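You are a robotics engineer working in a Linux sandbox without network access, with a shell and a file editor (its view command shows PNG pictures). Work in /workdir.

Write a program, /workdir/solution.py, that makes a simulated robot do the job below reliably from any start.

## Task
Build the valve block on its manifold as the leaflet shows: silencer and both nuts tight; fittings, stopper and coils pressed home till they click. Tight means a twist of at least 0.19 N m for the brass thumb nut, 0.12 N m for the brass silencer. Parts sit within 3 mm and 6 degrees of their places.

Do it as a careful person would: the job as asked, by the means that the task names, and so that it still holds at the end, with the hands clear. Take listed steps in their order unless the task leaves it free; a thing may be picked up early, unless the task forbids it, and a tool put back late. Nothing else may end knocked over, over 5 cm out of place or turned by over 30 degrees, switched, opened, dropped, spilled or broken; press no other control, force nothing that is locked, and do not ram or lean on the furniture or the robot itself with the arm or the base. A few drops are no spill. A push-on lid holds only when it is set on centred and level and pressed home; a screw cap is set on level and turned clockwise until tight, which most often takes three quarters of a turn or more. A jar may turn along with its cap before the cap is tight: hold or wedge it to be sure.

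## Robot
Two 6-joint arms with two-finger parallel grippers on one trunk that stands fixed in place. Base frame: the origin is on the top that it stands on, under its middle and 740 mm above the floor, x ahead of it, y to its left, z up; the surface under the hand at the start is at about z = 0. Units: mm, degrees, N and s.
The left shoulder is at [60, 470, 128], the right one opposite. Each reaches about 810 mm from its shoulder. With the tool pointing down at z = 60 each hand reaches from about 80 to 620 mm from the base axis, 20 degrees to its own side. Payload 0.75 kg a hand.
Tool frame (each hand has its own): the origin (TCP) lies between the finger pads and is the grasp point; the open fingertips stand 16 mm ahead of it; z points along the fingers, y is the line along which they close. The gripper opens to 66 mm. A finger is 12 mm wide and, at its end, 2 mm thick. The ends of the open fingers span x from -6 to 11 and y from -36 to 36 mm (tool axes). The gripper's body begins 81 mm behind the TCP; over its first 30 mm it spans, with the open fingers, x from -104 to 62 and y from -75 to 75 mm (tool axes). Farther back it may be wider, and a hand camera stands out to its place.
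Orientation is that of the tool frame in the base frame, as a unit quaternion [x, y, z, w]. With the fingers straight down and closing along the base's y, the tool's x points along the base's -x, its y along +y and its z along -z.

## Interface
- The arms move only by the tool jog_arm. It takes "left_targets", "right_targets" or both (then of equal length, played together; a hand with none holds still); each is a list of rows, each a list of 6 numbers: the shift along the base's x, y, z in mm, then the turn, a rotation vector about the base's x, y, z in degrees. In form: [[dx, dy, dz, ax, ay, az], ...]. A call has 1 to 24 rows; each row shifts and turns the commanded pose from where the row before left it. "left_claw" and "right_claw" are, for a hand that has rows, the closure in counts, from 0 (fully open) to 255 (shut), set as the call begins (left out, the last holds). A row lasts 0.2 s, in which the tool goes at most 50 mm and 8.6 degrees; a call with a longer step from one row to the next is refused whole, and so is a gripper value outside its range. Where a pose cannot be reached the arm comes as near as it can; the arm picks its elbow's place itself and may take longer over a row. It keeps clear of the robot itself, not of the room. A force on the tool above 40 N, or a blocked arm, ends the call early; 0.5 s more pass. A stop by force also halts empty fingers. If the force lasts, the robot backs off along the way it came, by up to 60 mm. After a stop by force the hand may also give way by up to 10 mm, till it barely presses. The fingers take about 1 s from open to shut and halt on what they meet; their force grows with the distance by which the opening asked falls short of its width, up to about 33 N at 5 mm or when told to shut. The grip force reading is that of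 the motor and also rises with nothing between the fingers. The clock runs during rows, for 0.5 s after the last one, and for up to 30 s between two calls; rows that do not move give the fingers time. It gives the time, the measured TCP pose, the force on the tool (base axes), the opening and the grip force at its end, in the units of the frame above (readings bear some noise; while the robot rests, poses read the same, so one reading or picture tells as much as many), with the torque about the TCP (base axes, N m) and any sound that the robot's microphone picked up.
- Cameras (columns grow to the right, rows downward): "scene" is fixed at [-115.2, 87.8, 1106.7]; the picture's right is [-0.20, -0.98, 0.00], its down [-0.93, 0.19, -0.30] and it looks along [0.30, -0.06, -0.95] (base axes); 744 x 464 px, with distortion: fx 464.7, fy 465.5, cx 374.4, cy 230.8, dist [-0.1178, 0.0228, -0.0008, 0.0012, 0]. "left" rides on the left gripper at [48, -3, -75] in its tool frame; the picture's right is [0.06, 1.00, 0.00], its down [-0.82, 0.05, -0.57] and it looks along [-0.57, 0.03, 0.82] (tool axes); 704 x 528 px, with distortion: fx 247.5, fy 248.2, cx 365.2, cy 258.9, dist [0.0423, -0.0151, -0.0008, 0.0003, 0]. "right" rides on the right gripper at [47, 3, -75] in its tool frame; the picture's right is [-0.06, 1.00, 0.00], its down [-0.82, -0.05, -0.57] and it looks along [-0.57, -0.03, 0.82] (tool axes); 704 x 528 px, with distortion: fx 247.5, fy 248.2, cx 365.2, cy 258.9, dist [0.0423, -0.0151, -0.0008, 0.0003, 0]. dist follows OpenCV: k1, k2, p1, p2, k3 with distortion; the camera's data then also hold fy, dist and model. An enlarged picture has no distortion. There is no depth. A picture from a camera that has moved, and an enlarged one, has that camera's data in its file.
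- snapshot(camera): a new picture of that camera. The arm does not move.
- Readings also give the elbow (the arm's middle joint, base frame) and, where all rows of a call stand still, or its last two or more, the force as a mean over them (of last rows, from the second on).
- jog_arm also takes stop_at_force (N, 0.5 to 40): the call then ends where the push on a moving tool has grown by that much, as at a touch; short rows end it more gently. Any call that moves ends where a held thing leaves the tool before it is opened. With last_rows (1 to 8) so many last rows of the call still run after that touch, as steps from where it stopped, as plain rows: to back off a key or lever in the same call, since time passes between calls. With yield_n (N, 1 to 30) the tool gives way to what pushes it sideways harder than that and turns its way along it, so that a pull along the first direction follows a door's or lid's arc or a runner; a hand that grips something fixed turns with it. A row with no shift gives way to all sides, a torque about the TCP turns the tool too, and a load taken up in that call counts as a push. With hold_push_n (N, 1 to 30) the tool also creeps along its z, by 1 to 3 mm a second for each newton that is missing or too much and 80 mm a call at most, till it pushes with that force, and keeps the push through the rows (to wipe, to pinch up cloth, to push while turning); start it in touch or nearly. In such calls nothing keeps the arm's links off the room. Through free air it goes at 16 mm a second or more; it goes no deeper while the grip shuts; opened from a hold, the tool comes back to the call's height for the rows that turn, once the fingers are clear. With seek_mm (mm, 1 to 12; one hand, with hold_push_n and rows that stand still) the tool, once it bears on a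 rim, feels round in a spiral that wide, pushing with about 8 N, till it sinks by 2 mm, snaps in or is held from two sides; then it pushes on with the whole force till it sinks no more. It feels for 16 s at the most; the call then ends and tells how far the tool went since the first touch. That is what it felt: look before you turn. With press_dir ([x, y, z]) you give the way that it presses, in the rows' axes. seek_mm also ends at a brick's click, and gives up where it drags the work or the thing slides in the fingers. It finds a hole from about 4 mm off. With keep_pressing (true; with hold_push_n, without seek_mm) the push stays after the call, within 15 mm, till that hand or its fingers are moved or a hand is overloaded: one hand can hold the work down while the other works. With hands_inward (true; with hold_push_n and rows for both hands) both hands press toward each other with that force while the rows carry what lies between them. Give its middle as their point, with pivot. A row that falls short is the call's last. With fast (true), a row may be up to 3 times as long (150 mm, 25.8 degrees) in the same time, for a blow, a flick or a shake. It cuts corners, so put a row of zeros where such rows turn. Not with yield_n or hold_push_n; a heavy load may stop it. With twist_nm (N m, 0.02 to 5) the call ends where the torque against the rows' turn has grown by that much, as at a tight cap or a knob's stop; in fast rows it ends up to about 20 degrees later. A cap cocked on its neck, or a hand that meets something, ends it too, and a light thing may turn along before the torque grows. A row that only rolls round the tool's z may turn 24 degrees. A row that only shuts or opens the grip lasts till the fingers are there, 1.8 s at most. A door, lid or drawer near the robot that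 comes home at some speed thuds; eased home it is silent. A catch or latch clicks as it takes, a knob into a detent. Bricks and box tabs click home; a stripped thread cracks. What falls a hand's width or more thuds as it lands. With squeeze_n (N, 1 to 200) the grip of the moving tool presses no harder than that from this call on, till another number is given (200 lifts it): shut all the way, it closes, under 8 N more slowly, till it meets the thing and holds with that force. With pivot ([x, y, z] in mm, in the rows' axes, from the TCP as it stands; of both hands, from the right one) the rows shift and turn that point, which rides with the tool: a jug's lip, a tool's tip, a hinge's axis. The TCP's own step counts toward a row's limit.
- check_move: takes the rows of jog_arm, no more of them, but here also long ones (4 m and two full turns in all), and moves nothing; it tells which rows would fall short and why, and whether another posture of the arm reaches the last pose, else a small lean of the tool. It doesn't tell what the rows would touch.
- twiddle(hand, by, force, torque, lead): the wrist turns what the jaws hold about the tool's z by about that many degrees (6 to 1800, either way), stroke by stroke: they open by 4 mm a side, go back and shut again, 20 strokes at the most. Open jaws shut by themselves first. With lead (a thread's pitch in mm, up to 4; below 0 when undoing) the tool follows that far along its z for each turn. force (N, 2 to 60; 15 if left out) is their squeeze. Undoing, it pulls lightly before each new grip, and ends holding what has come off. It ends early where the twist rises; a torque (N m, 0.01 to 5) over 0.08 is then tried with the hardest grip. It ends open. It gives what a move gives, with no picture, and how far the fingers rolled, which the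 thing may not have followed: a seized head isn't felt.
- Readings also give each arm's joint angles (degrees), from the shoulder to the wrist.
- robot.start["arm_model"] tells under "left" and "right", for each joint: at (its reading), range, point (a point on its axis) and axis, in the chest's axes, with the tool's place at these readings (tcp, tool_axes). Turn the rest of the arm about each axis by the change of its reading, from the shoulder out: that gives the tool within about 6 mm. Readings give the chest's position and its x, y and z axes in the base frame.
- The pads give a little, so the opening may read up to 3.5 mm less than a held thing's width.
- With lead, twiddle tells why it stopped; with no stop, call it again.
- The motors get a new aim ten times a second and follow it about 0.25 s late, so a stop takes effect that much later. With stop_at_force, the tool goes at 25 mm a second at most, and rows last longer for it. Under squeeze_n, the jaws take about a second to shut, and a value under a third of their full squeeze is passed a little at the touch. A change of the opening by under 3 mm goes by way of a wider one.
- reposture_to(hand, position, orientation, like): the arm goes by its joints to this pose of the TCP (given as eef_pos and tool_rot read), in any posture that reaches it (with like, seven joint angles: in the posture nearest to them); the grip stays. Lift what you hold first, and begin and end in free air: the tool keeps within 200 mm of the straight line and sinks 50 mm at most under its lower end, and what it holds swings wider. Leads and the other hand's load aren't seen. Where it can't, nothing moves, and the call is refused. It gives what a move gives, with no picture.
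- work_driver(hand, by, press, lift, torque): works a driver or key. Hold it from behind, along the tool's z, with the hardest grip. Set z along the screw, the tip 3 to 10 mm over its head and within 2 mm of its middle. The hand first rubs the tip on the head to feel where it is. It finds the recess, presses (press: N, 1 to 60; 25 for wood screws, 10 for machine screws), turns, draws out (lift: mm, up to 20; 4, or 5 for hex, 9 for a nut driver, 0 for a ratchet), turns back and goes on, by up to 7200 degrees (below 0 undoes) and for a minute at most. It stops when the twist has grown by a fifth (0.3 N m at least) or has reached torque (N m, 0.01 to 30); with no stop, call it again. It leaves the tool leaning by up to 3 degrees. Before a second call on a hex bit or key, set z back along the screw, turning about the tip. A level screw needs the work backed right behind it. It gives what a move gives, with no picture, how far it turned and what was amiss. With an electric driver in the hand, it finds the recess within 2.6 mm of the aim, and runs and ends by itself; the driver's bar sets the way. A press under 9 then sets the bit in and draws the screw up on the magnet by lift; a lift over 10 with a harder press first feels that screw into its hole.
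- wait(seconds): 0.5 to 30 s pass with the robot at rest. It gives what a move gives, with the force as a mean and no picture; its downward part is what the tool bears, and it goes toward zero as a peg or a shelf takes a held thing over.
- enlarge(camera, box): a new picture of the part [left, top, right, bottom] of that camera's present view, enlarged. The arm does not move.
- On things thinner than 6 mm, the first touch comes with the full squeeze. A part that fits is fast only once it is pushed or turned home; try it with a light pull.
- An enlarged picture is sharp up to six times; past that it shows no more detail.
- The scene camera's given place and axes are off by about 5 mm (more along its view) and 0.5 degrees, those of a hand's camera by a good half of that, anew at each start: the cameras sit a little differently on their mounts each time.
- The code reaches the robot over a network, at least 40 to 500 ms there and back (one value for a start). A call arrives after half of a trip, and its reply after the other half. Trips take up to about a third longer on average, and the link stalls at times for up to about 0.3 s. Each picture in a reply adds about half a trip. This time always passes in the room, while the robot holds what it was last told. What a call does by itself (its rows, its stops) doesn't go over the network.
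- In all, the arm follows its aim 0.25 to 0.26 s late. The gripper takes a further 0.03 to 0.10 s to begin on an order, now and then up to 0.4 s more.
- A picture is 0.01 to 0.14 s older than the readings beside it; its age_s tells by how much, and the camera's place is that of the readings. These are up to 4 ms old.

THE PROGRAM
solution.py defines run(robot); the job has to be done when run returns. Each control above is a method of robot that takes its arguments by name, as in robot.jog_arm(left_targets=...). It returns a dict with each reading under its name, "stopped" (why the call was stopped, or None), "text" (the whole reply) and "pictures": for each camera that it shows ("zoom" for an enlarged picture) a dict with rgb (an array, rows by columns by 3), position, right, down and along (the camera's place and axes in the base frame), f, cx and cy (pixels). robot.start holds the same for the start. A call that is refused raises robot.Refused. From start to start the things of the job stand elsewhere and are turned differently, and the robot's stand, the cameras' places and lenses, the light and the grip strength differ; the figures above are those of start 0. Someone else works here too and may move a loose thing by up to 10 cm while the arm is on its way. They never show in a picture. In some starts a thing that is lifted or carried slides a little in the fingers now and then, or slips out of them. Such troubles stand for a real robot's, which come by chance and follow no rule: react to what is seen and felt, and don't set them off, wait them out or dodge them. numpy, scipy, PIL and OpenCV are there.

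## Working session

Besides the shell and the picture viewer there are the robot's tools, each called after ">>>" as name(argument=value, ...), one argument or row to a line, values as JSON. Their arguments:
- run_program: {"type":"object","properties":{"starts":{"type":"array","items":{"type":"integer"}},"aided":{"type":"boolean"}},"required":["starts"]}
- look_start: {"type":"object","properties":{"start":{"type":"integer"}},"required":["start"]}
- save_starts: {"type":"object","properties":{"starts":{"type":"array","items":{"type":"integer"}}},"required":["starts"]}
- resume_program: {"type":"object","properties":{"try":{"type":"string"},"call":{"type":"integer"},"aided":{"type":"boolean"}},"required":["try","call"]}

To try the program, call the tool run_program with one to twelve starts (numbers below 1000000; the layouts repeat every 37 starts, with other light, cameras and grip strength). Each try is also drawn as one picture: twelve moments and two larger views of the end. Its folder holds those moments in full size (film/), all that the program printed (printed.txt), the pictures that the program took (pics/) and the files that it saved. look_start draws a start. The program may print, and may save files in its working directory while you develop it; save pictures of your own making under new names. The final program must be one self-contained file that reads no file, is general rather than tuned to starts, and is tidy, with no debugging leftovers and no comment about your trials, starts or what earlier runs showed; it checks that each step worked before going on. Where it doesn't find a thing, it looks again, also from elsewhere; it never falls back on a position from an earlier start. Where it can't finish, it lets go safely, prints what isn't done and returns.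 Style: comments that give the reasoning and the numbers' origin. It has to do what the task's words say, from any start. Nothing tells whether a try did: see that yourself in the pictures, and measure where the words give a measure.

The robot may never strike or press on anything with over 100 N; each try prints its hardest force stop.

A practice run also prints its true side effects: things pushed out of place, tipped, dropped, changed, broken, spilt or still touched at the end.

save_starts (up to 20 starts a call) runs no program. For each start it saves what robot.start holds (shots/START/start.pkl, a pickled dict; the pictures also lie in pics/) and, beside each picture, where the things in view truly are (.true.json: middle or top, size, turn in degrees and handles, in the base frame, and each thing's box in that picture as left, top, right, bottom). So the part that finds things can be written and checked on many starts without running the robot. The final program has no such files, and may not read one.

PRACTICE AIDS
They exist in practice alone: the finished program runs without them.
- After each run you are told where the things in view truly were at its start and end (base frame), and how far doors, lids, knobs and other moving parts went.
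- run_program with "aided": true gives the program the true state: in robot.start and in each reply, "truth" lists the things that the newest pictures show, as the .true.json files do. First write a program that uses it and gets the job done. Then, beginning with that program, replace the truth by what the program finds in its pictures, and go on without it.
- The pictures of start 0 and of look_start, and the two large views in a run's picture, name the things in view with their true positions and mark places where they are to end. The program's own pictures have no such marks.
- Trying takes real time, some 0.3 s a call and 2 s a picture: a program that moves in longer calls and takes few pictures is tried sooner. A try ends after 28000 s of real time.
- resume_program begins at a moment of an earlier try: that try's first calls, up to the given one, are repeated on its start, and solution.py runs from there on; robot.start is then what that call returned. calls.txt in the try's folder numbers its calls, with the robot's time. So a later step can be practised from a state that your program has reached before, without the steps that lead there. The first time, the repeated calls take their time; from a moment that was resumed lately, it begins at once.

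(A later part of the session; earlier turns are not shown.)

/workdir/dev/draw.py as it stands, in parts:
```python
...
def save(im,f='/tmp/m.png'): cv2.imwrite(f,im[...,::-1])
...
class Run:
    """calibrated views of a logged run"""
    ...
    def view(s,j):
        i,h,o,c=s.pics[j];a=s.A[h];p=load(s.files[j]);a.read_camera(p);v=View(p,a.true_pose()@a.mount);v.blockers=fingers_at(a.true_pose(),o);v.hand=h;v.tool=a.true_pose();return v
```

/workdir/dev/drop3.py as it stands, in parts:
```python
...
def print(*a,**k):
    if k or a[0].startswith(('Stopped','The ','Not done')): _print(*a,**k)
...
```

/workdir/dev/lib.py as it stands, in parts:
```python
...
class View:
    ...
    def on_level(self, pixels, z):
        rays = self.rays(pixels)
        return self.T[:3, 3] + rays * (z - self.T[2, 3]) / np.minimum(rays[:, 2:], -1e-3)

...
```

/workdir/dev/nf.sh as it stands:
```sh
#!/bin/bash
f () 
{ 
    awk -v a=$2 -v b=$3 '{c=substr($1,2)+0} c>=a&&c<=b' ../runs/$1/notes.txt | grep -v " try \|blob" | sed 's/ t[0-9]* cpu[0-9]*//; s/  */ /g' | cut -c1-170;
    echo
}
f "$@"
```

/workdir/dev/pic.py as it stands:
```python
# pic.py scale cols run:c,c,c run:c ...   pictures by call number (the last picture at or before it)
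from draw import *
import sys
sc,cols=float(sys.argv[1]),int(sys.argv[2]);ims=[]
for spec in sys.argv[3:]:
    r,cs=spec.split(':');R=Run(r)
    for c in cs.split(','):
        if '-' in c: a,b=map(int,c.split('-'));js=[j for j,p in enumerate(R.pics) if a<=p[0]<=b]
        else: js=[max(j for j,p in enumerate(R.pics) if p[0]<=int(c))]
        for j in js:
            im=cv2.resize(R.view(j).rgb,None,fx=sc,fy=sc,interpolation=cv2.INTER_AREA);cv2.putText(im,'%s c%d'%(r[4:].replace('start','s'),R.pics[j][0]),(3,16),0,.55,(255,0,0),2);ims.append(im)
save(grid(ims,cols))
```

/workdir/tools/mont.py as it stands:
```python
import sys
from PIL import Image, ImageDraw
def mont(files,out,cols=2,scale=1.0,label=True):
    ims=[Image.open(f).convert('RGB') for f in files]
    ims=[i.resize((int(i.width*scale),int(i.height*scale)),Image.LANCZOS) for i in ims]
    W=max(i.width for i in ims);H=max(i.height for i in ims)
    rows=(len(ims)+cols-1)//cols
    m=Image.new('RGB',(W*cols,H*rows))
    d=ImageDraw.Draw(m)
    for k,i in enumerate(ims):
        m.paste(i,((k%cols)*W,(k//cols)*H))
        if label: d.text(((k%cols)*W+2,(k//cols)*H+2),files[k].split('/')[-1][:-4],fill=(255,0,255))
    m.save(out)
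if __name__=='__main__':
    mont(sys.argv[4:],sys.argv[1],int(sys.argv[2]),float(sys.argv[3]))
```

View /tmp/m.png

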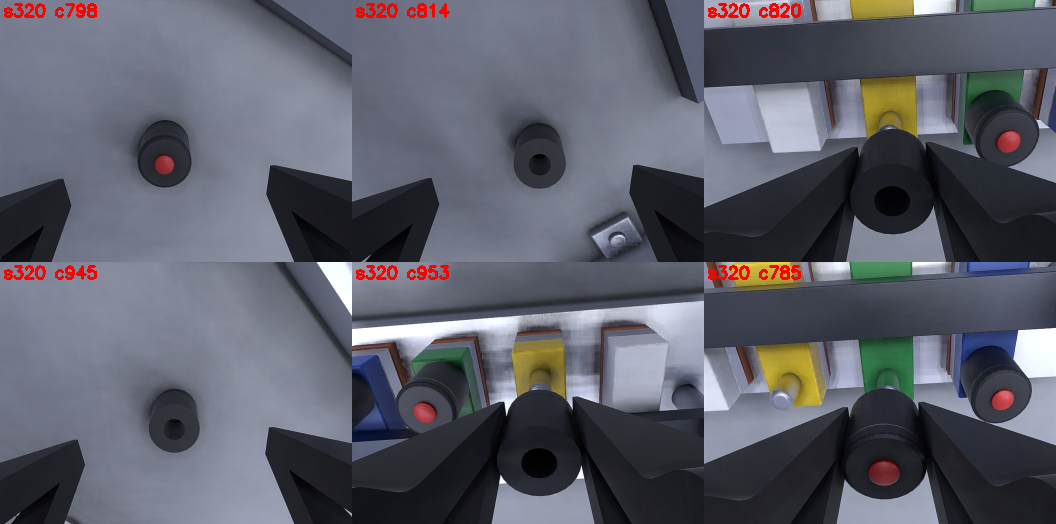

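```bash
cd /workdir/dev && ./nf.sh 042_start325 305 420 | cut -c1-200 | head -50; ./nf.sh 042_start323 232 345 | cut -c1-200 | head -30; ./nf.sh 042_start321 230 500 | cut -c1-200 | head -50
```

```text
c307 gripped stopper [0.65 0.14 0.21] 13.50 33.20
c309 DROP stopper @(-34.2 -91.9 103.1 h42 t0)
c311 TROUBLE the stopper slipped out of the fingers
c326 study stopper 4 1.65 1.55 0.67 289 @(329.0 -250.5 27.9 h-77 t179)
c326 == stopper stopper @(329.0 -250.5 27.9 h-77 t179) right lean 130.00 w 7.70 cost 170.57 @(163.0 -227.9 7.4 h-60 t90)
c330 pinpoint stopper 0.78 0.92 @(329.0 -249.8 27.9 h-77 t179) [ 0.7 -0.2 -0. -0.06 -0.2 0. ]
c333 gripped stopper [ 2.46 -0.25 0.62] 13.30 33.00
c333 TROUBLE the fingers shut to 13 mm on the stopper
c347 study stopper 4 1.67 1.58 0.71 277 @(329.8 -250.5 27.9 h108 t179)
c347 == stopper stopper @(329.8 -250.5 27.9 h108 t179) right lean 130.00 w 7.70 cost 179.76 @(163.0 -227.9 7.4 h-60 t90)
c351 pinpoint stopper 0.70 0.92 @(329.9 -249.4 27.6 h108 t179) [-1.05 0.4 -0.25 -0.2 0.31 0. ]
c354 gripped stopper [ 0.19 1.16 -0.24] 0.50 24.90
c354 TROUBLE the fingers shut to 0 mm on the stopper
c368 study stopper 4 1.68 1.65 0.71 284 @(328.4 -248.9 28.1 h-99 t179)
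c368 == stopper stopper @(328.4 -248.9 28.1 h-99 t179) right lean 130.00 w 7.70 cost 184.80 @(163.0 -227.9 7.4 h-60 t90)
c373 pinpoint stopper 0.69 0.87 @(327.5 -247.4 27.1 h-99 t178) [ 1.43 0.95 -0.97 -0.4 -0.15 0. ]
c373 TROUBLE the stopper does not lie as it seemed to
c376 == stopper stopper @(327.5 -247.4 27.1 h-99 t178) right lean 130.00 w 7.70 cost 188.70 @(163.0 -227.9 7.4 h-60 t90)
c379 pinpoint stopper 0.78 0.92 @(328.8 -248.3 27.9 h-99 t179) [-0.61 -1.26 0.74 0.63 -0.3 0. ]
c383 gripped stopper [-0.18 -0.4 0.26] 13.40 33.20
c383 TROUBLE the fingers shut to 13 mm on the stopper
c400 study stopper 4 1.73 1.57 0.75 271 @(330.2 -249.2 28.0 h-66 t179)
c400 == stopper stopper @(330.2 -249.2 28.0 h-66 t179) right lean 130.00 w 7.70 cost 184.16 @(163.0 -227.9 7.4 h-60 t90)
c405 pinpoint stopper 0.67 0.87 @(329.5 -247.7 27.3 h-66 t179) [ 1.63 0.05 -0.77 -0.13 0.15 -0. ]
c405 TROUBLE the stopper does not lie as it seemed to
c408 == stopper stopper @(329.5 -247.7 27.3 h-66 t179) right lean 130.00 w 7.70 cost 196.71 @(163.0 -227.9 7.4 h-60 t90)
c411 pinpoint stopper 0.81 0.92 @(330.7 -248.5 27.9 h-66 t179) [-1.17 -0.72 0.62 0.31 -0.39 0. ]
c415 gripped stopper [-0.04 -1.1 0.21] 13.50 32.80
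c415 TROUBLE the fingers shut to 14 mm on the stopper
c418 TROUBLE GAVE UP stopper
c418 == seal 1 seal @(198.1 -145.6 -0.3 h65 t0) right lean 5.00 w 22 cost 13.27 home

c232 pinpoint stopper 0.76 0.94 @(329.1 -325.2 -0.4 h0 t0) [-0.34 0.33 1.3 -0.07 0.01 -0. ]
c235 gripped stopper [0.02 0.32 0.63] 13.40 32.60
c237 DROP stopper @(-15.9 -169.4 110.5 h39 t0)
c239 TROUBLE the stopper slipped out of the fingers
c266 study stopper 4 0.51 1.25 0.27 260 @(352.2 -189.2 42.1 h-38 t165)
c303 study stopper 4 0.50 1.25 0.29 259 @(445.4 -23.8 37.4 h61 t115)
c343 TROUBLE no stopper was found
c343 TROUBLE GAVE UP stopper

c231 gripped fitting [-1.06 0.62 0.14] 12.80 30.10
c233 DROP fitting @(-24.5 -385.0 24.6 h-17 t24)
c235 TROUBLE the fitting slipped out of the fingers
c264 study fitting 4 1.20 1.25 0.56 382 @(296.6 -505.8 31.3 h71 t180)
c279 study fitting 4 1.14 1.20 0.61 359 @(296.6 -505.9 31.3 h133 t179)
c289 == fitting 3 fitting @(297.1 -505.6 31.7 h180 t180) right lean 140.00 w 15 cost 118.58 @(126.0 -180.0 7.4 h180 t90)
c293 pinpoint fitting 0.49 0.46 @(296.2 -505.8 30.2 h180 t179) [-0.9 -0.07 -1.52 0.54 -0.12 -0. ]
c293 TROUBLE no fitting is to be made out at its place
c315 study fitting 4 1.20 1.24 0.68 335 @(296.6 -505.7 31.2 h85 t179)
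c325 == fitting 3 fitting @(297.8 -505.2 31.2 h180 t180) right lean 140.00 w 15 cost 118.96 @(126.0 -180.0 7.4 h180 t90)
c329 pinpoint fitting 0.48 0.47 @(296.3 -505.7 29.9 h180 t179) [-1.48 -0.37 -1.27 0.55 -0.17 -0. ]
c329 TROUBLE no fitting is to be made out at its place
c357 study fitting 4 1.19 1.25 0.55 384 @(296.7 -505.7 31.4 h62 t180)
c373 study fitting 4 1.19 1.24 0.66 345 @(296.8 -505.8 30.9 h113 t179)
c383 == fitting 3 fitting @(296.9 -505.8 31.3 h-180 t180) right lean 140.00 w 15 cost 118.83 @(126.0 -180.0 7.4 h180 t90)
c387 pinpoint fitting 0.43 0.50 @(296.4 -505.8 29.9 h180 t179) [-0.4 0.09 -1.39 0.54 -0.31 0. ]
c387 TROUBLE no fitting is to be made out at its place
c414 study fitting 4 1.21 1.25 0.57 386 @(296.5 -505.7 31.5 h129 t180)
c457 study fitting 4 0.82 1.25 0.39 438 @(323.4 -61.0 71.9 h119 t177)
c472 == fitting 3 fitting @(297.6 -505.2 31.3 h-180 t180) right lean 140.00 w 15 cost 119.04 @(126.0 -180.0 7.4 h180 t90)
c476 pinpoint fitting 0.49 0.53 @(296.6 -505.9 30.0 h180 t180) [-0.97 -0.5 -1.24 0.44 -0.07 -0. ]
c479 gripped fitting [-0.62 -0.41 0.65] 14.50 29.70
c485 in hand fitting 0.52 345 [ 0.24 -1.1 -0.31 0.03 0.58 -0.06] 14.50
c490 set down fitting [ 1.68 -1.13 0.58 -0.37 0.2 -0.21]
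c494 == fitting 3 fitting @(127.7 -181.2 7.4 h180 t90) right lean 55.00 w 15 cost 53.35 @(470.0 -180.0 0.0 h90 t0)
c499 pinpoint fitting 0.76 0.95 @(127.8 -183.3 8.4 h179 t92) [-0.11 1.9 0.52 -0. 1.54 -0.77]
```

```bash
cd /workdir && sed -n 240,326p src/f_find.py; cat src/g_plan.py
```

```text
        self.levers = np.sqrt(self.half @ self.half - self.half ** 2)  # mm to the radian about each of its axes
        self.coloured = (self.random.choice(bulk.skin, 70) - bulk.middle) * (1 - 0.7 / self.half)
        self.whole = (self.random.choice(kind.shape.skin, 70) - bulk.middle) * np.resize((1, 0.6), (70, 1))
        # Spots that all views allow. The lines of sight to those whose colour nothing known explains should meet the part.
        spots = self.random.uniform((*(centre[:2] - self.REACH), 0), (*(centre[:2] + self.REACH), 100), (200000, 3))
        chance = self.colour_at(spots) ** 6 * (self.gaps(spots) > 0)
        news = [view.lookup(image, spots) for view, image in zip(self.views, fresh)]
        self.spots = self.draw(spots, chance * (0.1 + np.mean(news, 0)), 2048)
        self.eyes = np.repeat([view.T[:3, 3] for view in self.views], 30, 0)
        self.sights = np.vstack([self.draw(spots, chance * new, 30) for new in news]) - self.eyes

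    def draw(self, spots, chance, count):
        return self.random.choice(spots, count, p=(chance + 1e-9) / (chance + 1e-9).sum())

    def colour_at(self, points):
        return np.mean([view.lookup(image, points) for view, image in zip(self.views, self.maps)], 0)

    def gaps(self, points):
        cells = np.clip(points[..., :2] - self.corner, 0, 499).astype(int)
        return points[..., 2] - self.heights[cells[..., 1], cells[..., 0]]

    def scores(self, middles, turns):
        """A part should have its colour all over and explain what is new, and must neither sink in nor float."""
        coloured, whole = (middles[:, None] + points @ turns.transpose(0, 2, 1) for points in (self.coloured, self.whole))
        eyes, sights = (self.eyes - middles[:, None]) @ turns, self.sights @ turns + 1e-9
        enter, leave = ((side * np.sign(sights) * self.half - eyes) / sights for side in (-1, 1))
        explained, gaps = (enter.max(-1) < leave.min(-1)).mean(1), self.gaps(whole)
        sunk, afloat = (gaps < -3).mean(1), ramp(gaps.min(1), 3, 15)
        return 0.7 * self.colour_at(coloured).mean(1) + 0.3 * explained - 2 * sunk - 0.3 * afloat

    def breed(self):
        """Poses that fit the colours, the best first. In each round the better half go on, with twice the children each."""
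        middles, count = self.spots, len(self.spots)
        turns = Rotation.random(count, self.random).as_matrix()
        for step in np.geomspace(6, 0.8, 12):
            steps = self.random.normal(size=(len(middles), count // len(middles), 6)) * step
            steps[:, 0] = 0
            spins = Rotation.from_rotvec((steps[..., 3:] / self.levers).reshape(-1, 3)).as_matrix()
            middles, turns = middles[:, None] + steps[..., :3], turns[:, None] @ spins.reshape(len(middles), -1, 3, 3)
            scores = self.scores(middles.reshape(-1, 3), turns.reshape(-1, 3, 3)).reshape(len(middles), -1)
            rows = np.argsort(-scores.max(1))[:max(64, len(middles) // 2)]
            middles, turns = middles[rows, scores.argmax(1)[rows]], turns[rows, scores.argmax(1)[rows]]
        return [pose(middle - turn @ self.middle, turn) for middle, turn in zip(middles, turns)]

    def guesses(self):
        """The best poses that differ. Colour hardly tells which way round a part lies, so each is also turned over."""
        shape, found = self.kind.shape, []
        flips = [pose(self.middle, rot(axis * 180)) @ pose(-self.middle) for axis in (np.zeros(3), EX, EY, EZ)]
        for T in [T @ flip for T in self.breed() for flip in flips]:
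            skin = cKDTree(carry(T, shape.skin))
            if len(found) < 20 and all(skin.query(carry(other, shape.corners))[0].max() > 4 for other in found):
                found.append(T)
        return found

    def judge(self, T, spread):
        """(score, fit) for a guess that may be off by so many millimetres."""
        shape, angles = self.kind.shape, np.minimum(spread / self.levers / RAD, 15) * (1, 1, not self.kind.round)
        near = [(solid, at) for solid, at in self.bodies if solid.distance(carry(inv(at) @ T, shape.middle)) < shape.radius + 50]
        fit = Fit(self.views[0], shape, T, (spread, spread, spread, *angles), near, grow=-0.5, further=self.views[1:])
        colour = self.scores(carry(fit.T, self.middle)[None], fit.T[None, :3, :3])[0]
        return fit.support * min(fit.count / 100, 1) + colour, fit

    def best(self):
        """(score, fit) of the likeliest pose."""
        firsts = sorted((self.judge(T, 2.5) for T in self.guesses()), key=lambda result: -result[0])
        return max(firsts[:1] + [self.judge(fit.T, 1.2) for _, fit in firsts[:4]], key=lambda result: result[0])


class Finder:
    """Keeps the cell's list of loose parts true to what the hands' cameras show."""

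    CELL = 20.0

    def __init__(self, cell, stock):
        self.cell, self.stock = cell, stock  # stock: how many there are of each kind
        grid = np.meshgrid(*[np.arange(a + 25, b - 20, self.CELL) for a, b in TABLE.ends[:2]], [15.0])
        self.spots = np.stack(grid, -1).reshape(-1, 3)
        self.doubt = np.ones(len(self.spots))  # how much each spot still wants looking at
        self.greys = {}
        self.fallen = {}  # the kinds of which one has fallen, and where it did
        self.puzzles = []  # (score, kinds, place) of the blobs that nothing was found to fit

    def loose(self, kind=None):
        return [t for t in self.cell.things if isinstance(t, Part) and not t.seat and kind in (None, t.kind)]

    def missing(self, kind):
        return self.stock[kind] - sum(isinstance(t, Part) and t.kind is kind for t in self.cell.things)


# ----------------------------------------------------------------------------------------------
# Choosing a hand and a grasp. Costs are in points; ten of them are about 25 degrees of lean.
# ----------------------------------------------------------------------------------------------

HOVER = 45.0  # the hand stops and looks this far over a grasp: the tallest part then passes under it
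ROUNDABOUT = 200.0  # the cost of a move after which the seat is still more than one move away


class Grasp:
    """The tool's pose G in a part's frame, and the part's width between the fingers."""

    def __init__(self, G, width, cost=0.0):
        self.G, self.width, self.cost = G, width, cost
        self.lean = angle_between(G[:3, 2], -EZ)


@functools.cache
def grasps_of(kind):
    """The grasps of a kind. Those that lean past 55 degrees serve only for a part that has tumbled."""
    found, leans = [], sorted({*range(-55, 60, 5), *range(-170, 181, 10)})
    for closing, width, spots, lowest in kind.grips:
        for spot, lean, flip in itertools.product(spots, leans, (0,) if len(kind.turns) > 1 else (0, 180)):
            R = rot(EZ * closing) @ rot(EY * lean) @ rot(EZ * flip) @ DOWN
            # The tips go up to 7 mm past the spot; their corners, 6 mm aside, stay above lowest.
            room = (spot[2] - lowest - 6 * abs(np.sin(lean * RAD))) / max(np.cos(lean * RAD), 0.3)
            deepest = float(np.clip(room, 1.0, 7.0)) if abs(lean) < 58 else 6.0
            for past in sorted({deepest, min(deepest, 3.0)}):
                cost = 0.12 * norm(spot[:2]) + 0.6 * (deepest - past) + 3 * (width > 50)
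                found.append(Grasp(pose(spot - R[:, 2] * (TIP - past), R), width, cost))
    return found


@functools.cache
def spare_grasps(kind):
    """For a part that has fallen awkwardly: all grasps along its own axes, with the tips 4 mm past a spot in a grid."""
    shape, found = kind.shape, []
    half = np.minimum(np.ptp(shape.corners, axis=0) / 2 - 3, 27)
    for frame in (np.eye(3), rot(EZ * 90), rot(EX * 90)):  # its y is the closing axis
        closing = frame[:, 1]
        lines = [np.linspace(-size, size, 1 + 2 * round(size / 9)) if size > 5 else [0] for size in abs(frame.T @ half)]
        spots = shape.middle + np.array(list(itertools.product(lines[0], [0], lines[2]))) @ frame.T
        enter, leave = np.stack([solid.crossing(spots - 150 * closing, spots + 150 * closing) for solid in shape.solids], -1) * 300 - 150
        lows, highs = np.where(enter < leave, enter, 999).min(1), np.where(enter < leave, leave, -999).max(1)
        for spot, low, high in zip(spots, lows, highs):
            for lean, flip in itertools.product(range(0, 360, 10), (0, 180)) if 6 < high - low < OPEN - 6 else ():
                R = frame @ rot(EY * lean) @ rot(EZ * flip)
                G = pose(spot + closing * (low + high) / 2 - R[:, 2] * (TIP - 4), R)
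                skin = carry(inv(G), shape.skin)
                depth = TIP - skin[abs(skin[:, 0]) < 7, 2].min()
                # The pads must meet the part where it is widest, and near their tips.
                if depth < 22 and all(solid.distance(carry(inv(T), shape.skin)).min() > 0 for solid, T in fingers_at(G, high - low + 0.8)):
                    found.append(Grasp(G, high - low, 0.3 * norm(spot - shape.middle) + 20 * (high - low < 9)))
    return found


def pokes(height):
    """The shut fingers with their tips at this height over a part's origin."""
    return [Grasp(pose(EZ * height - R[:, 2] * TIP, R), 0.0) for R in [rot(EY * lean) @ DOWN for lean in range(-30, 31, 5)]]


def stances(kind, T):
    """The poses that are the same as T, for a part that looks alike when turned."""
    return T @ kind.spins


class Hold:
    """One way for an arm to have a grasp on a part at the pose T. At the given opening, the hand clears all else by gap."""

    def __init__(self, arm, grasp, T, opening, cost=0.0, gap=7.0):
        self.arm, self.grasp, self.T, self.opening, self.cost, self.gap = arm, grasp, T, opening, cost, gap
        self.tool = T @ grasp.G


class Holds:
    """All ways to have a part at a pose, by arm and grasp. The hand must also reach a place higher by rise.

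    bound is what each costs at least, from the joints alone. The room round the hand takes longer
    to work out, so that is left until best is asked.
    """

    def __init__(self, planner, kind, T, room, rise=HOVER, slacks=(8, 5, 3), least=1.5, grasps=None, arms=None):
        self.cell, self.room, self.known = planner.cell, room, {}
        self.rise, self.slacks, self.least = rise, slacks, least
        self.grasps, self.arms = grasps or grasps_of(kind), arms or planner.cell.arms
        self.poses = stances(kind, T)
        tools = self.poses[None] @ np.array([grasp.G for grasp in self.grasps])[:, None]
        lean = np.arccos(np.clip(-tools[..., 2, 2], -1, 1)) / RAD
        slant, widths = abs(tools[..., 2, 1]), vec(*[grasp.width for grasp in self.grasps])[:, None]
        tips = tools[..., 2, 3] + TIP * tools[..., 2, 2] - 6 * abs(tools[..., 2, 0]) - slant * widths / 2
        in_hand = len(self.grasps) == 1  # a grasp that is had is possible
        fit = (lean < 58) & ((tips > kind.shape.bottom(T) + 0.4) | in_hand)
        # The fingers close about level, or as nearly so as a tilted part allows; and the hand stays off the table.
        fit &= slant < np.clip(np.where(fit, slant, 1).min(1, keepdims=True) + 0.05, 0.13, 0.67)
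        fit[fit] = (tools[fit, 2, :3] @ HAND_CORNERS.T).min(1) + tools[fit, 2, 3] > 1.5
        tools, lean, slant = tools[fit], lean[fit], slant[fit]
        self.costs = np.full((len(self.arms), *fit.shape), np.inf)
        for costs, arm in zip(self.costs, self.arms):
            low = arm.joints_for(tools)
            margin = np.minimum(arm.margin(low), arm.margin(arm.joints_for(pose(EZ * rise) @ tools)))
            # With the camera on the high side it looks straight down and hardly sees what is below a part.
            cost = lean * np.where(tools[:, 2, 0] > 0, 0.3, 0.15) + (lean / 25) ** 2 + 30 * slant ** 2
            cost += 25 / np.maximum(margin, 1) + abs(low[:, 5]) / 90
            for failed in planner.failed[arm]:  # within 25 degrees or 45 mm of a pose that came to nothing
                cost += 10 * (np.linalg.norm((tools - failed) * (2, 2, 2, 0.03), axis=(1, 2)) < 1.4)
            costs[fit] = np.where(margin > 3, cost, np.inf)
        self.costs += vec(*[grasp.cost / 2 for grasp in self.grasps])[:, None]
        self.bound = self.costs.min(-1)

    def best(self, index):
        """The cheapest hold for a flat index into bound, or None."""
        if index not in self.known:
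            row, column = divmod(index, len(self.grasps))
            arm, grasp, costs = self.arms[row], self.grasps[column], self.costs[row, column]
            best, limit = None, np.inf
            for stance in np.argsort(costs):
                if costs[stance] >= limit:
                    break
                tool = self.poses[stance] @ grasp.G
                tight, opening, gap = self.tightness(tool, grasp.width)
                cost = costs[stance] + tight
                if cost < limit:
                    cost += self.crowding(arm, tool)
                if cost < limit:
                    best, limit = Hold(arm, grasp, self.poses[stance], opening, cost, gap), cost
            self.known[index], self.bound[row, column] = best, limit
        return self.known[index]

    def cheapest(self):
        return min(filter(None, map(self.best, range(self.bound.size))), key=lambda hold: hold.cost, default=None)

    def tightness(self, tool, width):
        """The cost of a lack of room, the opening that makes the best of it, and the gap then. slacks are the choices for each finger."""
        best = (np.inf, None, None)
        for k, slack in enumerate(self.slacks):
            opening = min(width + 2 * slack, OPEN)
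            gap = self.room.clearance(tool, opening, cap=7.0, floor=-20.0)
            if gap > self.least:
                best = min(best, ((7 - gap) ** 2 / 2.5 + 1.5 * k, opening, gap))
            if not -5 < gap < 5.1:  # a smaller opening cannot do better
                break
        return best

    def crowding(self, arm, tool):
        """The cost of being near the robot's body, where the controller has the last word.

        The aim runs up to 4 mm ahead of the hand, and the part may turn out to lie a little nearer.
        """
        cell, toward = self.cell, self.cell.toward_body(arm, tool)
        if not toward.any():
            return 0.0
        cost = np.inf
        for spare, price in ((2, 15.0), (7, 0.0)):
            low, high = (arm.joints_for(shifted(tool, (toward - 0.6 * EZ) * spare + EZ * rise)) for rise in (0, self.rise))
            if np.isnan([low, high]).any():
                break
            first, last = (cell.backed(arm, q, 80) for q in (arm.q, high))
            if not arm.allows([cell.raised(arm, first, 80, 100), cell.raised(arm, last, 80, 100), last, high, low], 3):
                break
            cost = price
        return cost


def best_pair(first, second, limit=np.inf):
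    """The arm and grasp that suit two places best: (cost, hold, hold), or (inf, None, None)."""
    bound, best = (first.bound + second.bound).ravel(), (np.inf, None, None)
    for index in np.argsort(bound):
        if bound[index] >= min(limit, best[0]):
            break
        there = second.best(index)
        here = there and first.best(index)
        if here and here.cost + there.cost < min(limit, best[0]):
            best = (here.cost + there.cost, here, there)
    return best


class Move:
    """Take a part by one hold and let it go by another, in its seat or else on the table; or only drag it some way."""

    def __init__(self, cost, part=None, take=None, leave=None, home=False, drag=None):
        self.cost, self.part, self.take, self.leave, self.home, self.drag = cost, part, take, leave, home, drag


class Planner:
    def __init__(self, cell):
        self.cell = cell
        self.failed = {arm: [] for arm in cell.arms}  # tool poses that came to nothing: others are tried first
        self.taken = []  # the points of spots where something unseen was felt

    def at_rest(self, part, **choice):
        return Holds(self, part.kind, part.T, self.cell.room(part, part.T), **choice)

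    def at_seat(self, seat, part, **choice):
        """Holds at a seat. A leaning hand feels its way in less well, so lean costs more here."""
        S = self.cell.manifold.T @ seat.T
        holds = Holds(self, seat.kind, S, self.cell.room(part, S), seat.entry + 25, (3,), **choice)
        holds.costs += vec(*[0.4 * grasp.lean + (grasp.lean / 10) ** 2 for grasp in holds.grasps])[:, None]
        holds.bound = holds.costs.min(-1)
        return holds

    def spots(self, part, room, rests):
        """(cost, pose) of free places for a part on the table, in the middle where both arms reach."""
        kind, points, found = part.kind, np.vstack(room.clouds + self.taken), []
        things = cKDTree(points[points[:, 2] < 150, :2])
        outline = kind.shape.skin[::max(1, len(kind.shape.skin) // 80)]
        for rest in rests:
            upright = abs(rest[2, 2]) > 0.9
            yaws = [0] if kind.round and upright else range(0, 180 if upright else 360, 30)
            for x, y, yaw in itertools.product(range(110, 481, 30), range(-240, 241, 30), yaws):
                T = pose((x, y, 0), rot(EZ * yaw)) @ rest
                gap = things.query(carry(T, outline)[:, :2])[0].min()
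                if gap > 18 and np.hypot(x, y) > 175 and np.hypot(x - 60, abs(y) - 470) > 250:
                    found.append((max(0, 45 - gap) ** 2 / 100 + norm(T[:3, 3] - self.cell.manifold.middle()) / 100, T))
        return [found[k] for k in np.random.default_rng(0).permutation(len(found))[:900]]

    def plan(self, parts, seat):
        """The best next move toward filling a seat with one of these parts."""
        ways, best = [], Move(np.inf)
        for part in parts:
            ways.append((part, self.at_rest(part), self.at_seat(seat, part)))
            cost, take, leave = best_pair(*ways[-1][1:], best.cost)
            best = Move(cost, part, take, leave, True) if take else best
        # Setting a part down to take it anew costs time, and a slim one may topple.
        detour = 22 if seat.kind in (SILENCER, FITTING, STOPPER) else 16
        for part, start, end in sorted(ways, key=lambda way: way[1].bound.min()):
            if start.bound.min() + end.bound.min() + detour + 4 < best.cost:
                best = self.by_table(part, start, end, detour, best)
        for part, _, end in ways:
            if best.cost > ROUNDABOUT:
                best = self.by_table(part, self.at_rest(part, grasps=spare_grasps(part.kind)), end, detour + 20, best)
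        best = best if best.part else self.make_way(parts)
        for part, _, end in ways:  # as last resorts the fingers may brush past what a part lies against, or drag it
            if not best.part:
                start = self.at_rest(part, grasps=spare_grasps(part.kind), slacks=(3, 1.8), least=0.0)
                best = self.by_table(part, start, end, 0, best)
            best = best if best.part else self.draw_out(part)
        if not best.part:
            raise Trouble("no hand can get at the %s" % seat.kind.name)
        return best

    def by_table(self, part, start, end, detour, best):
        """The best move to a spot from which the seat is easier, if it beats the move best.

        Where no spot leads to the seat, as for a part on its head, any will do that stands it more
        upright, or at least gives a hand room to lean the way that would right it.
        """
        kind, room, options = part.kind, self.cell.room(part), []
        leans = vec(*[grasp.lean for grasp in end.grasps])
        for cost, T in self.spots(part, room, kind.rests + kind.tipped if tilt_of(part.T) > 30 else kind.rests[:1]):
            onward = Holds(self, kind, T, room)
            there = onward if start.grasps is end.grasps else Holds(self, kind, T, room, grasps=start.grasps)
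            righting = onward.bound[:, leans < tilt_of(T) - 35].min(initial=60) if tilt_of(T) > 60 else 0
            options.append((detour + cost, there, onward, ROUNDABOUT + tilt_of(T) + righting))

        def bound(option):
            cost, there, onward, roundabout = option
            return cost + (start.bound + there.bound).min() + min((onward.bound + end.bound).min(), roundabout)

        for count in range(len(options)):
            if count % 10 == 0:  # the bounds rise as holds turn out to be blocked
                options.sort(key=bound, reverse=True)
                if bound(options[-1]) >= best.cost or count > 150 and best.part:
                    break
            cost, there, onward, roundabout = options.pop()
            first, take, leave = best_pair(start, there, best.cost - cost)
            if take:
                cost += first + min(best_pair(onward, end, best.cost - cost - first)[0], roundabout)
                best = Move(cost, part, take, leave) if cost < best.cost else best
        return best

    def make_way(self, parts):
        """No hand gets at any of these parts: a move that takes a neighbour away."""
        def distance(point):
            return min(norm(point - part.middle()) for part in parts)

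        def frees(gone):
            rest = [thing for thing in self.cell.things if thing not in gone + parts]
            ways = [Holds(self, part.kind, part.T, Room(rest, part.shape.bottom(part.T) + 2)) for part in parts]
            return any(best_pair(holds, holds, 150)[1] for holds in ways)

        others = [thing for thing in self.cell.things if isinstance(thing, Part) and thing.kind.grips and not thing.seat
                  and thing not in parts and distance(thing.middle()) < thing.shape.radius + 110]
        if others and frees(others):
            for other in sorted(others, key=lambda t: distance(t.middle()) - t.shape.radius - 200 * frees([t])):
                room, start = self.cell.room(other), self.at_rest(other)
                for _, T in sorted(self.spots(other, room, other.kind.rests[:2]), key=lambda spot: spot[0] + tilt_of(spot[1])):
                    if distance(T[:3, 3]) > other.shape.radius + 120:
                        cost, take, leave = best_pair(start, Holds(self, other.kind, T, room), 60)
                        if take:
                            return Move(cost, other, take, leave)
        return Move(np.inf)

    def draw_out(self, part):
        """A move that drags a part into the open by its top."""
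        room, skin = self.cell.room(part, part.T), carry(part.T, part.shape.skin)
        top = skin[np.argmax(skin[:, 2] - np.linalg.norm((skin - part.middle())[:, :2], axis=1))]
        hold = Holds(self, SPOT, pose(top), room, slacks=(0,), grasps=pokes(0)).cheapest()
        if not hold:
            return Move(np.inf)

        def worth(way):  # the room gained, if there is never less of it on the way
            load = [(solid, inv(hold.tool) @ part.T) for solid in part.shape.solids]
            gaps = [room.clearance(shifted(hold.tool, way * share), 0, load, 20.0, -20.0) for share in np.linspace(0, 1, 6)]
            return gaps[-1] - norm(way) / 3 - 10 * (gaps[0] - min(gaps))

        ways = [rot(EZ * angle) @ EX * length for angle in range(0, 360, 15) for length in (12, 18, 25)]
        return Move(ROUNDABOUT, part, hold, drag=max(ways, key=worth))

    def as_held(self, arm):
        """Narrows a choice of holds to the grasp that an arm has."""
        return {"arms": [arm], "grasps": [Grasp(inv(arm.hold), arm.width)]}

    def landing(self, hold):
        """The pose in which the held part can land on its spot, or None if the spot will not do after all.

        Where the hand cannot make up for a swivel in the fingers, the part lands on an edge and falls flat.
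        """
        arm, part = hold.arm, hold.arm.held
        swivelled = pose(hold.T[:3, 3], hold.tool[:3, :3] @ arm.hold[:3, :3])
        for T in (hold.T, shifted(swivelled, -EZ * part.shape.bottom(swivelled))):
            tool = T @ inv(arm.hold)
            if (norm(change_between(hold.T, T)[3:]) < 20 and arm.margin(arm.joints_for(tool)) > 0
                    and self.cell.room(part).clearance(tool, hold.opening, arm.load(np.eye(4)), 2.0, -20.0) > 1):
                return T
        return None

    def spot_for(self, arm, near):
        """A hold by which to set down what an arm has, however it has it, not far from a point."""
        part, room, options = arm.held, self.cell.room(arm.held), []
        for cost, T in self.spots(part, room, part.kind.rests + part.kind.tipped):
            holds = Holds(self, part.kind, T, room, **self.as_held(arm))
            options.append((cost + holds.bound.min() + tilt_of(T) / 3 + norm(T[:3, 3] - near) / 30, holds))
        for _, holds in sorted(options, key=lambda option: option[0]):
            if holds.best(0):
                return holds.best(0)
        raise Trouble("there is no place to set down the %s" % part.name)
```

```bash
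cd /workdir/dev && ./nf.sh 042_start326 965 1730 | grep -v "sight\|centred\|pressed\|felt" | cut -c1-200 | head -70; python3 pic.py 0.5 3 042_start321:293 042_start321:329 042_start321:485 042_start325:330 042_start325:351 042_start325:379
```

```text
c966 pinpoint coil 0.72 0.73 @(70.2 -161.3 11.4 h-21 t91) [ 0.22 -0.05 0.62 0. -0.16 0.08]
c969 gripped coil [-1.45 -0.15 0.39] 20.50 20.90
c971 DROP coil @(-28.6 -86.6 154.1 h80 t40)
c973 TROUBLE the coil slipped out of the fingers
c1002 study coil 4 0.91 1.25 0.33 482 @(256.2 -4.9 80.9 h1 t58)
c1047 study coil 4 1.46 1.25 0.57 293 @(28.5 -47.5 11.0 h-51 t89)
c1059 == coil 3 coil @(28.5 -47.5 11.0 h-51 t89) right lean 40.00 w 22 cost 48.88 @(140.0 -120.0 0.0 h-165 t0)
c1065 pinpoint coil 0.69 0.15 @(28.0 -44.7 11.6 h-51 t91) [-2.43 1.41 0.23 -0. 1.93 0.39]
c1065 TROUBLE no coil is to be made out at its place
c1094 study coil 4 0.80 1.25 0.24 478 @(254.7 -6.1 82.0 h15 t48)
c1134 study coil 4 1.34 1.25 0.39 308 @(34.2 -47.1 5.6 h-63 t77)
c1172 == coil 3 coil @(34.2 -47.1 5.6 h-63 t77) right lean 40.00 w 22 cost 46.23 @(140.0 -120.0 0.0 h-165 t0)
c1177 pinpoint coil 0.62 0.24 @(29.9 -46.3 9.2 h-53 t84) [-2.63 -1.2 2.18 -0.01 6.69 10.21]
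c1177 TROUBLE no coil is to be made out at its place
c1207 study coil 4 0.85 1.25 0.24 479 @(258.0 -10.0 78.2 h31 t48)
c1240 study coil 4 1.22 1.15 0.33 313 @(43.1 -47.4 -1.9 h-103 t48)
c1456 == coil 3 coil @(43.1 -47.4 -1.9 h-103 t48) right lean 15.00 w 0.00 cost 200.00 [ 8.49 -8.49 0. ]
c1460 pinpoint coil 0.14 0.56 @(41.5 -46.7 -2.9 h-151 t45) [-0.85 -1.01 -0.5 -0.02 -3.24 4.37]
c1460 TROUBLE the coil does not lie as it seemed to
c1471 == coil 3 coil @(42.4 -64.2 11.9 h129 t91) right lean 130.00 w 22 cost 103.76 @(121.0 -186.3 10.9 h150 t90)
c1476 pinpoint coil 0.66 0.22 @(28.1 -44.8 11.0 h-51 t90) [-1.59 -0. 0.02 0. -0.03 0.01]
c1476 TROUBLE no coil is to be made out at its place
c1500 study coil 4 1.24 1.12 0.35 313 @(35.9 -46.8 -1.1 h-70 t56)
c1528 == coil 3 coil @(35.9 -46.8 -1.1 h-70 t56) right lean 25.00 w 22 cost 40.89 home
c1534 pinpoint coil 0.20 0.53 @(33.4 -44.4 -1.3 h-69 t58) [-2.76 -1.33 -0.62 -0. 2.27 1. ]
c1534 TROUBLE the coil does not lie as it seemed to
c1717 == coil 3 coil @(45.6 -48.0 8.3 h-142 t87) right lean 90.00 w 25.30 cost 111.88 @(151.0 -113.7 10.9 h-150 t90)
c1722 pinpoint coil 0.29 0.47 @(29.0 -62.4 7.2 h37 t90) [-1.07 2.93 -1.45 -0. -2.35 0.76]
c1722 TROUBLE no coil is to be made out at its place
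c1725 TROUBLE GAVE UP coil 3
```

View /tmp/m.png

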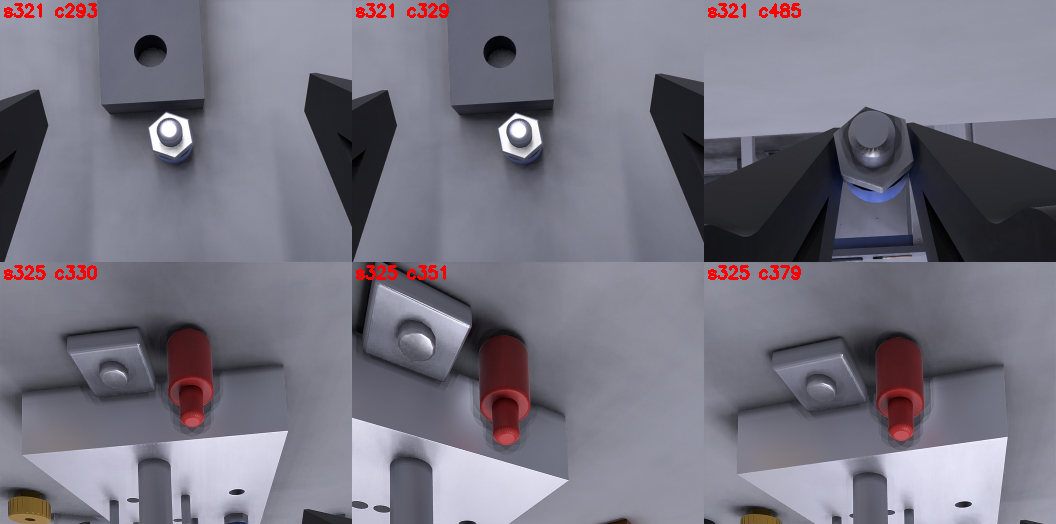

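View /workdir/runs/042_start323/film.png

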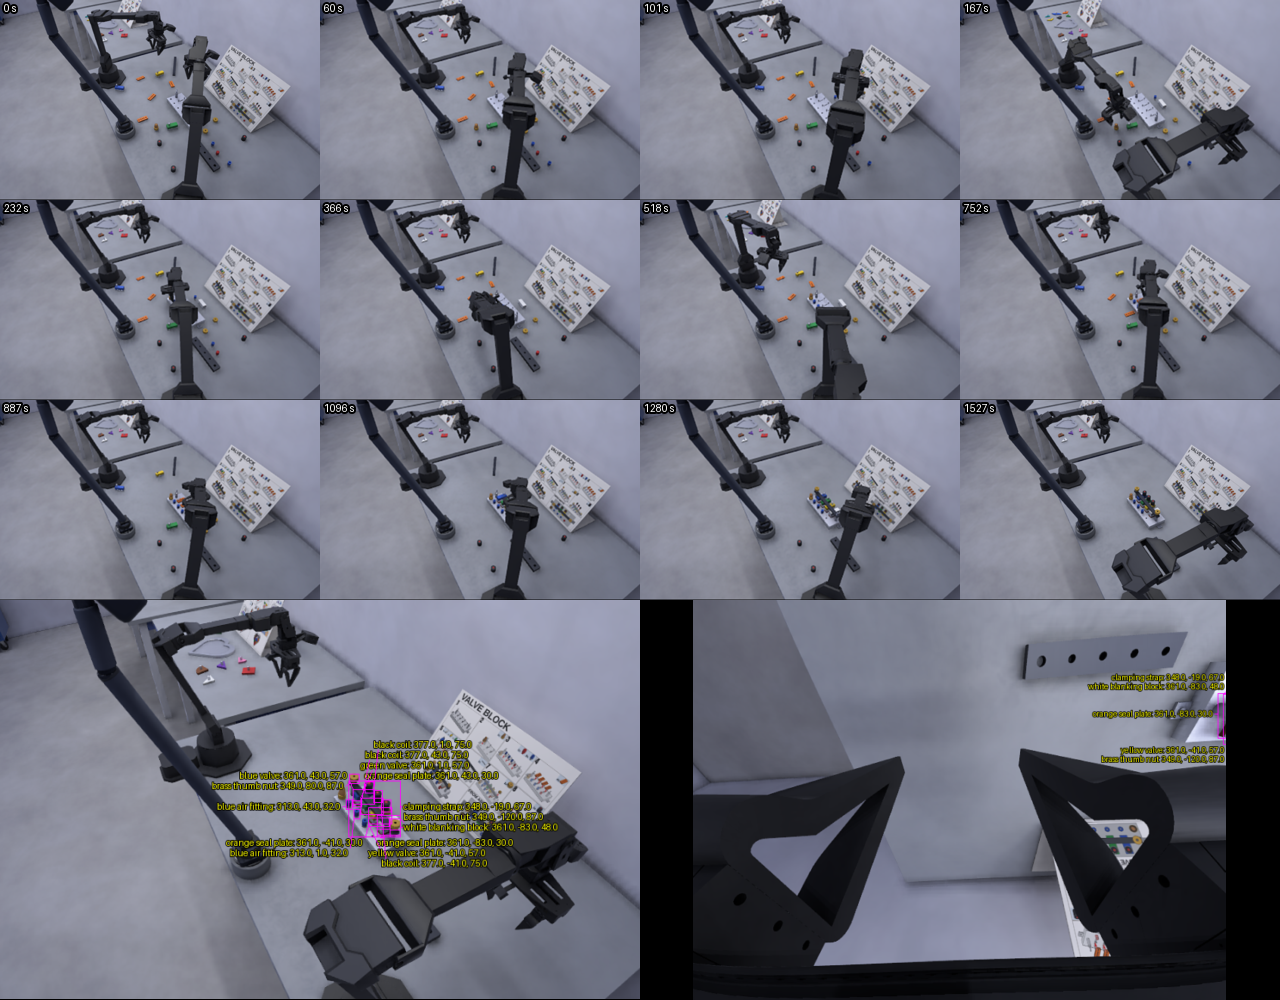

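```bash
cd /workdir/dev && ls ../runs/042_start323/film | head -20; python3 pic.py 0.5 3 042_start323:240-300 2>&1 | tail -1; cp /tmp/m.png /tmp/m1.png; python3 pic.py 0.5 3 042_start326:1062-1065 042_start326:1175-1177 042_start326:1476
```

```text
00_0s.png
01_60s.png
02_101s.png
03_167s.png
04_232s.png
05_366s.png
06_518s.png
07_752s.png
08_887s.png
09_1096s.png
10_1280s.png
11_1527s.png
```

View /tmp/m.png

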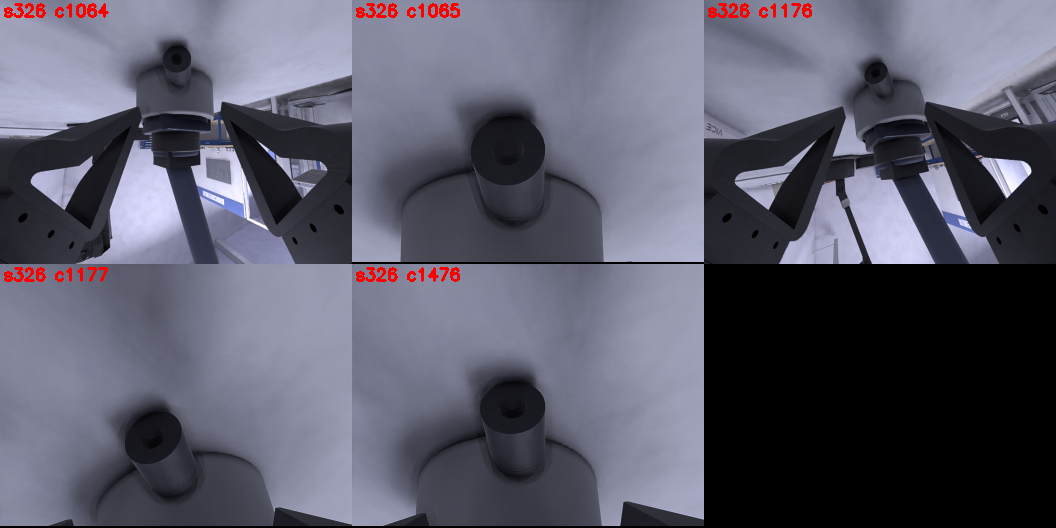

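```bash
cd /workdir/dev && python3 - <<'E'
import cv2,numpy as np
from draw import *
R=Run('042_start323')
ims=[]
for j,p in enumerate(R.pics):
    if 238<=p[0]<=345:
        im=R.view(j).rgb
        hsv=cv2.cvtColor(im,cv2.COLOR_RGB2HSV)
        red=((hsv[...,0]<6)|(hsv[...,0]>172))&(hsv[...,1]>130)&(hsv[...,2]>50)
        n,l,st,c=cv2.connectedComponentsWithStats(red.astype(np.uint8))
        v=R.view(j)
        big=[(int(st[k,4]),v.on_level(c[k],10.)[0].round()[:2].tolist()) for k in range(1,n) if st[k,4]>6]
        print(p[0],v.T[:3,3].round(),int(v.focal[0]),big[:8])
E
python3 ../tools/mont.py 2>&1 | tail -2; cp ../runs/042_start323/film/11_1527s.png /tmp/a.png; python3 -c "
from PIL import Image
a=Image.open('/workdir/runs/042_start323/film/04_232s.png');b=Image.open('/workdir/runs/042_start323/film/07_752s.png');print(a.size)
m=Image.new('RGB',(a.width*2,a.height));m.paste(a,(0,0));m.paste(b,(a.width,0));m.save('/tmp/a.png')"
```

```text
244 [ 307. -194.  329.] 247 [(46, [513.0, -330.0])]
246 [ 277. -126.  321.] 247 [(81, [514.0, -333.0]), (55, [591.0, -252.0]), (18, [661.0, -237.0]), (16, [662.0, -204.0]), (13, [664.0, -171.0])]
247 [ 277. -126.  321.] 761 []
250 [401. 309. 330.] 247 []
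251 [401. 309. 330.] 840 []
252 [401. 309. 330.] 921 []
255 [163. 312. 329.] 247 []
256 [163. 311. 329.] 905 []
260 [313. -79. 277.] 499 []
262 [ 365. -225.  251.] 473 []
264 [ 207. -226.  222.] 454 [(28, [643.0, 5.0])]
266 [169. -76. 222.] 407 [(27, [611.0, -260.0]), (26, [650.0, -16.0]), (9, [744.0, -229.0]), (7, [744.0, -193.0])]
268 [ 316. -378.  328.] 247 [(51, [592.0, -236.0]), (43, [515.0, -319.0])]
270 [ 489. -524.  304.] 247 [(23, [582.0, -225.0])]
272 [316. 377. 328.] 247 [(104, [385.0, 1003.0])]
273 [316. 377. 328.] 753 []
277 [ 161. -313.  327.] 247 [(29, [106.0, -294.0])]
281 [ -18. -522.  328.] 247 []
283 [455. 276. 324.] 247 [(329, [382.0, 1005.0])]
284 [455. 276. 324.] 918 []
288 [-18. 522. 329.] 247 [(317, [362.0, 1012.0]), (7, [521.0, 1298.0]), (8, [525.0, 1523.0])]
289 [-18. 522. 329.] 729 []
290 [-18. 522. 329.] 814 []
295 [163. 186. 328.] 247 []
297 [306.  47. 279.] 474 []
299 [185.  12. 220.] 406 [(38, [646.0, -29.0]), (12, [735.0, -296.0])]
301 [230. 161. 221.] 460 [(26, [524.0, -361.0]), (40, [638.0, -50.0])]
303 [389. 152. 254.] 477 [(8, [392.0, 202.0]), (11, [394.0, 212.0]), (14, [396.0, 221.0]), (10, [399.0, 229.0])]
305 [497. 339. 298.] 247 [(7, [596.0, -60.0])]
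307 [183. 155. 329.] 247 [(9, [595.0, -265.0])]
310 [ 68. -11. 326.] 247 [(21, [119.0, -152.0]), (33, [108.0, -306.0]), (17, [2200.0, -550.0])]
311 [ 68. -11. 326.] 966 [(67, [89.0, 40.0]), (60, [100.0, 40.0]), (61, [109.0, 40.0]), (69, [118.0, 40.0]), (59, [129.0, 40.0])]
318 [ 416. -582.  327.] 247 []
322 [ -16. -445.  328.] 247 [(8, [535.0, -318.0])]
324 [485. 359. 324.] 247 []
325 [485. 359. 324.] 901 []
327 [442. 338. 326.] 247 []
328 [442. 338. 326.] 841 [(12, [265.0, 373.0])]
330 [334. 461. 328.] 247 []
331 [334. 461. 328.] 984 []
335 [ 336. -501.  328.] 247 []
337 [ 418. -376.  328.] 247 [(32, [635.0, -184.0]), (66, [586.0, -236.0]), (55, [509.0, -318.0])]
340 [ 89. 570. 328.] 247 [(7, [345.0, 980.0])]
341 [ 89. 570. 328.] 1489 []
343 [ 405. -259.  326.] 247 [(12, [638.0, -142.0]), (32, [508.0, -325.0])]
                      ~~~~~~~~^^^
IndexError: list index out of range
(640, 400)
```

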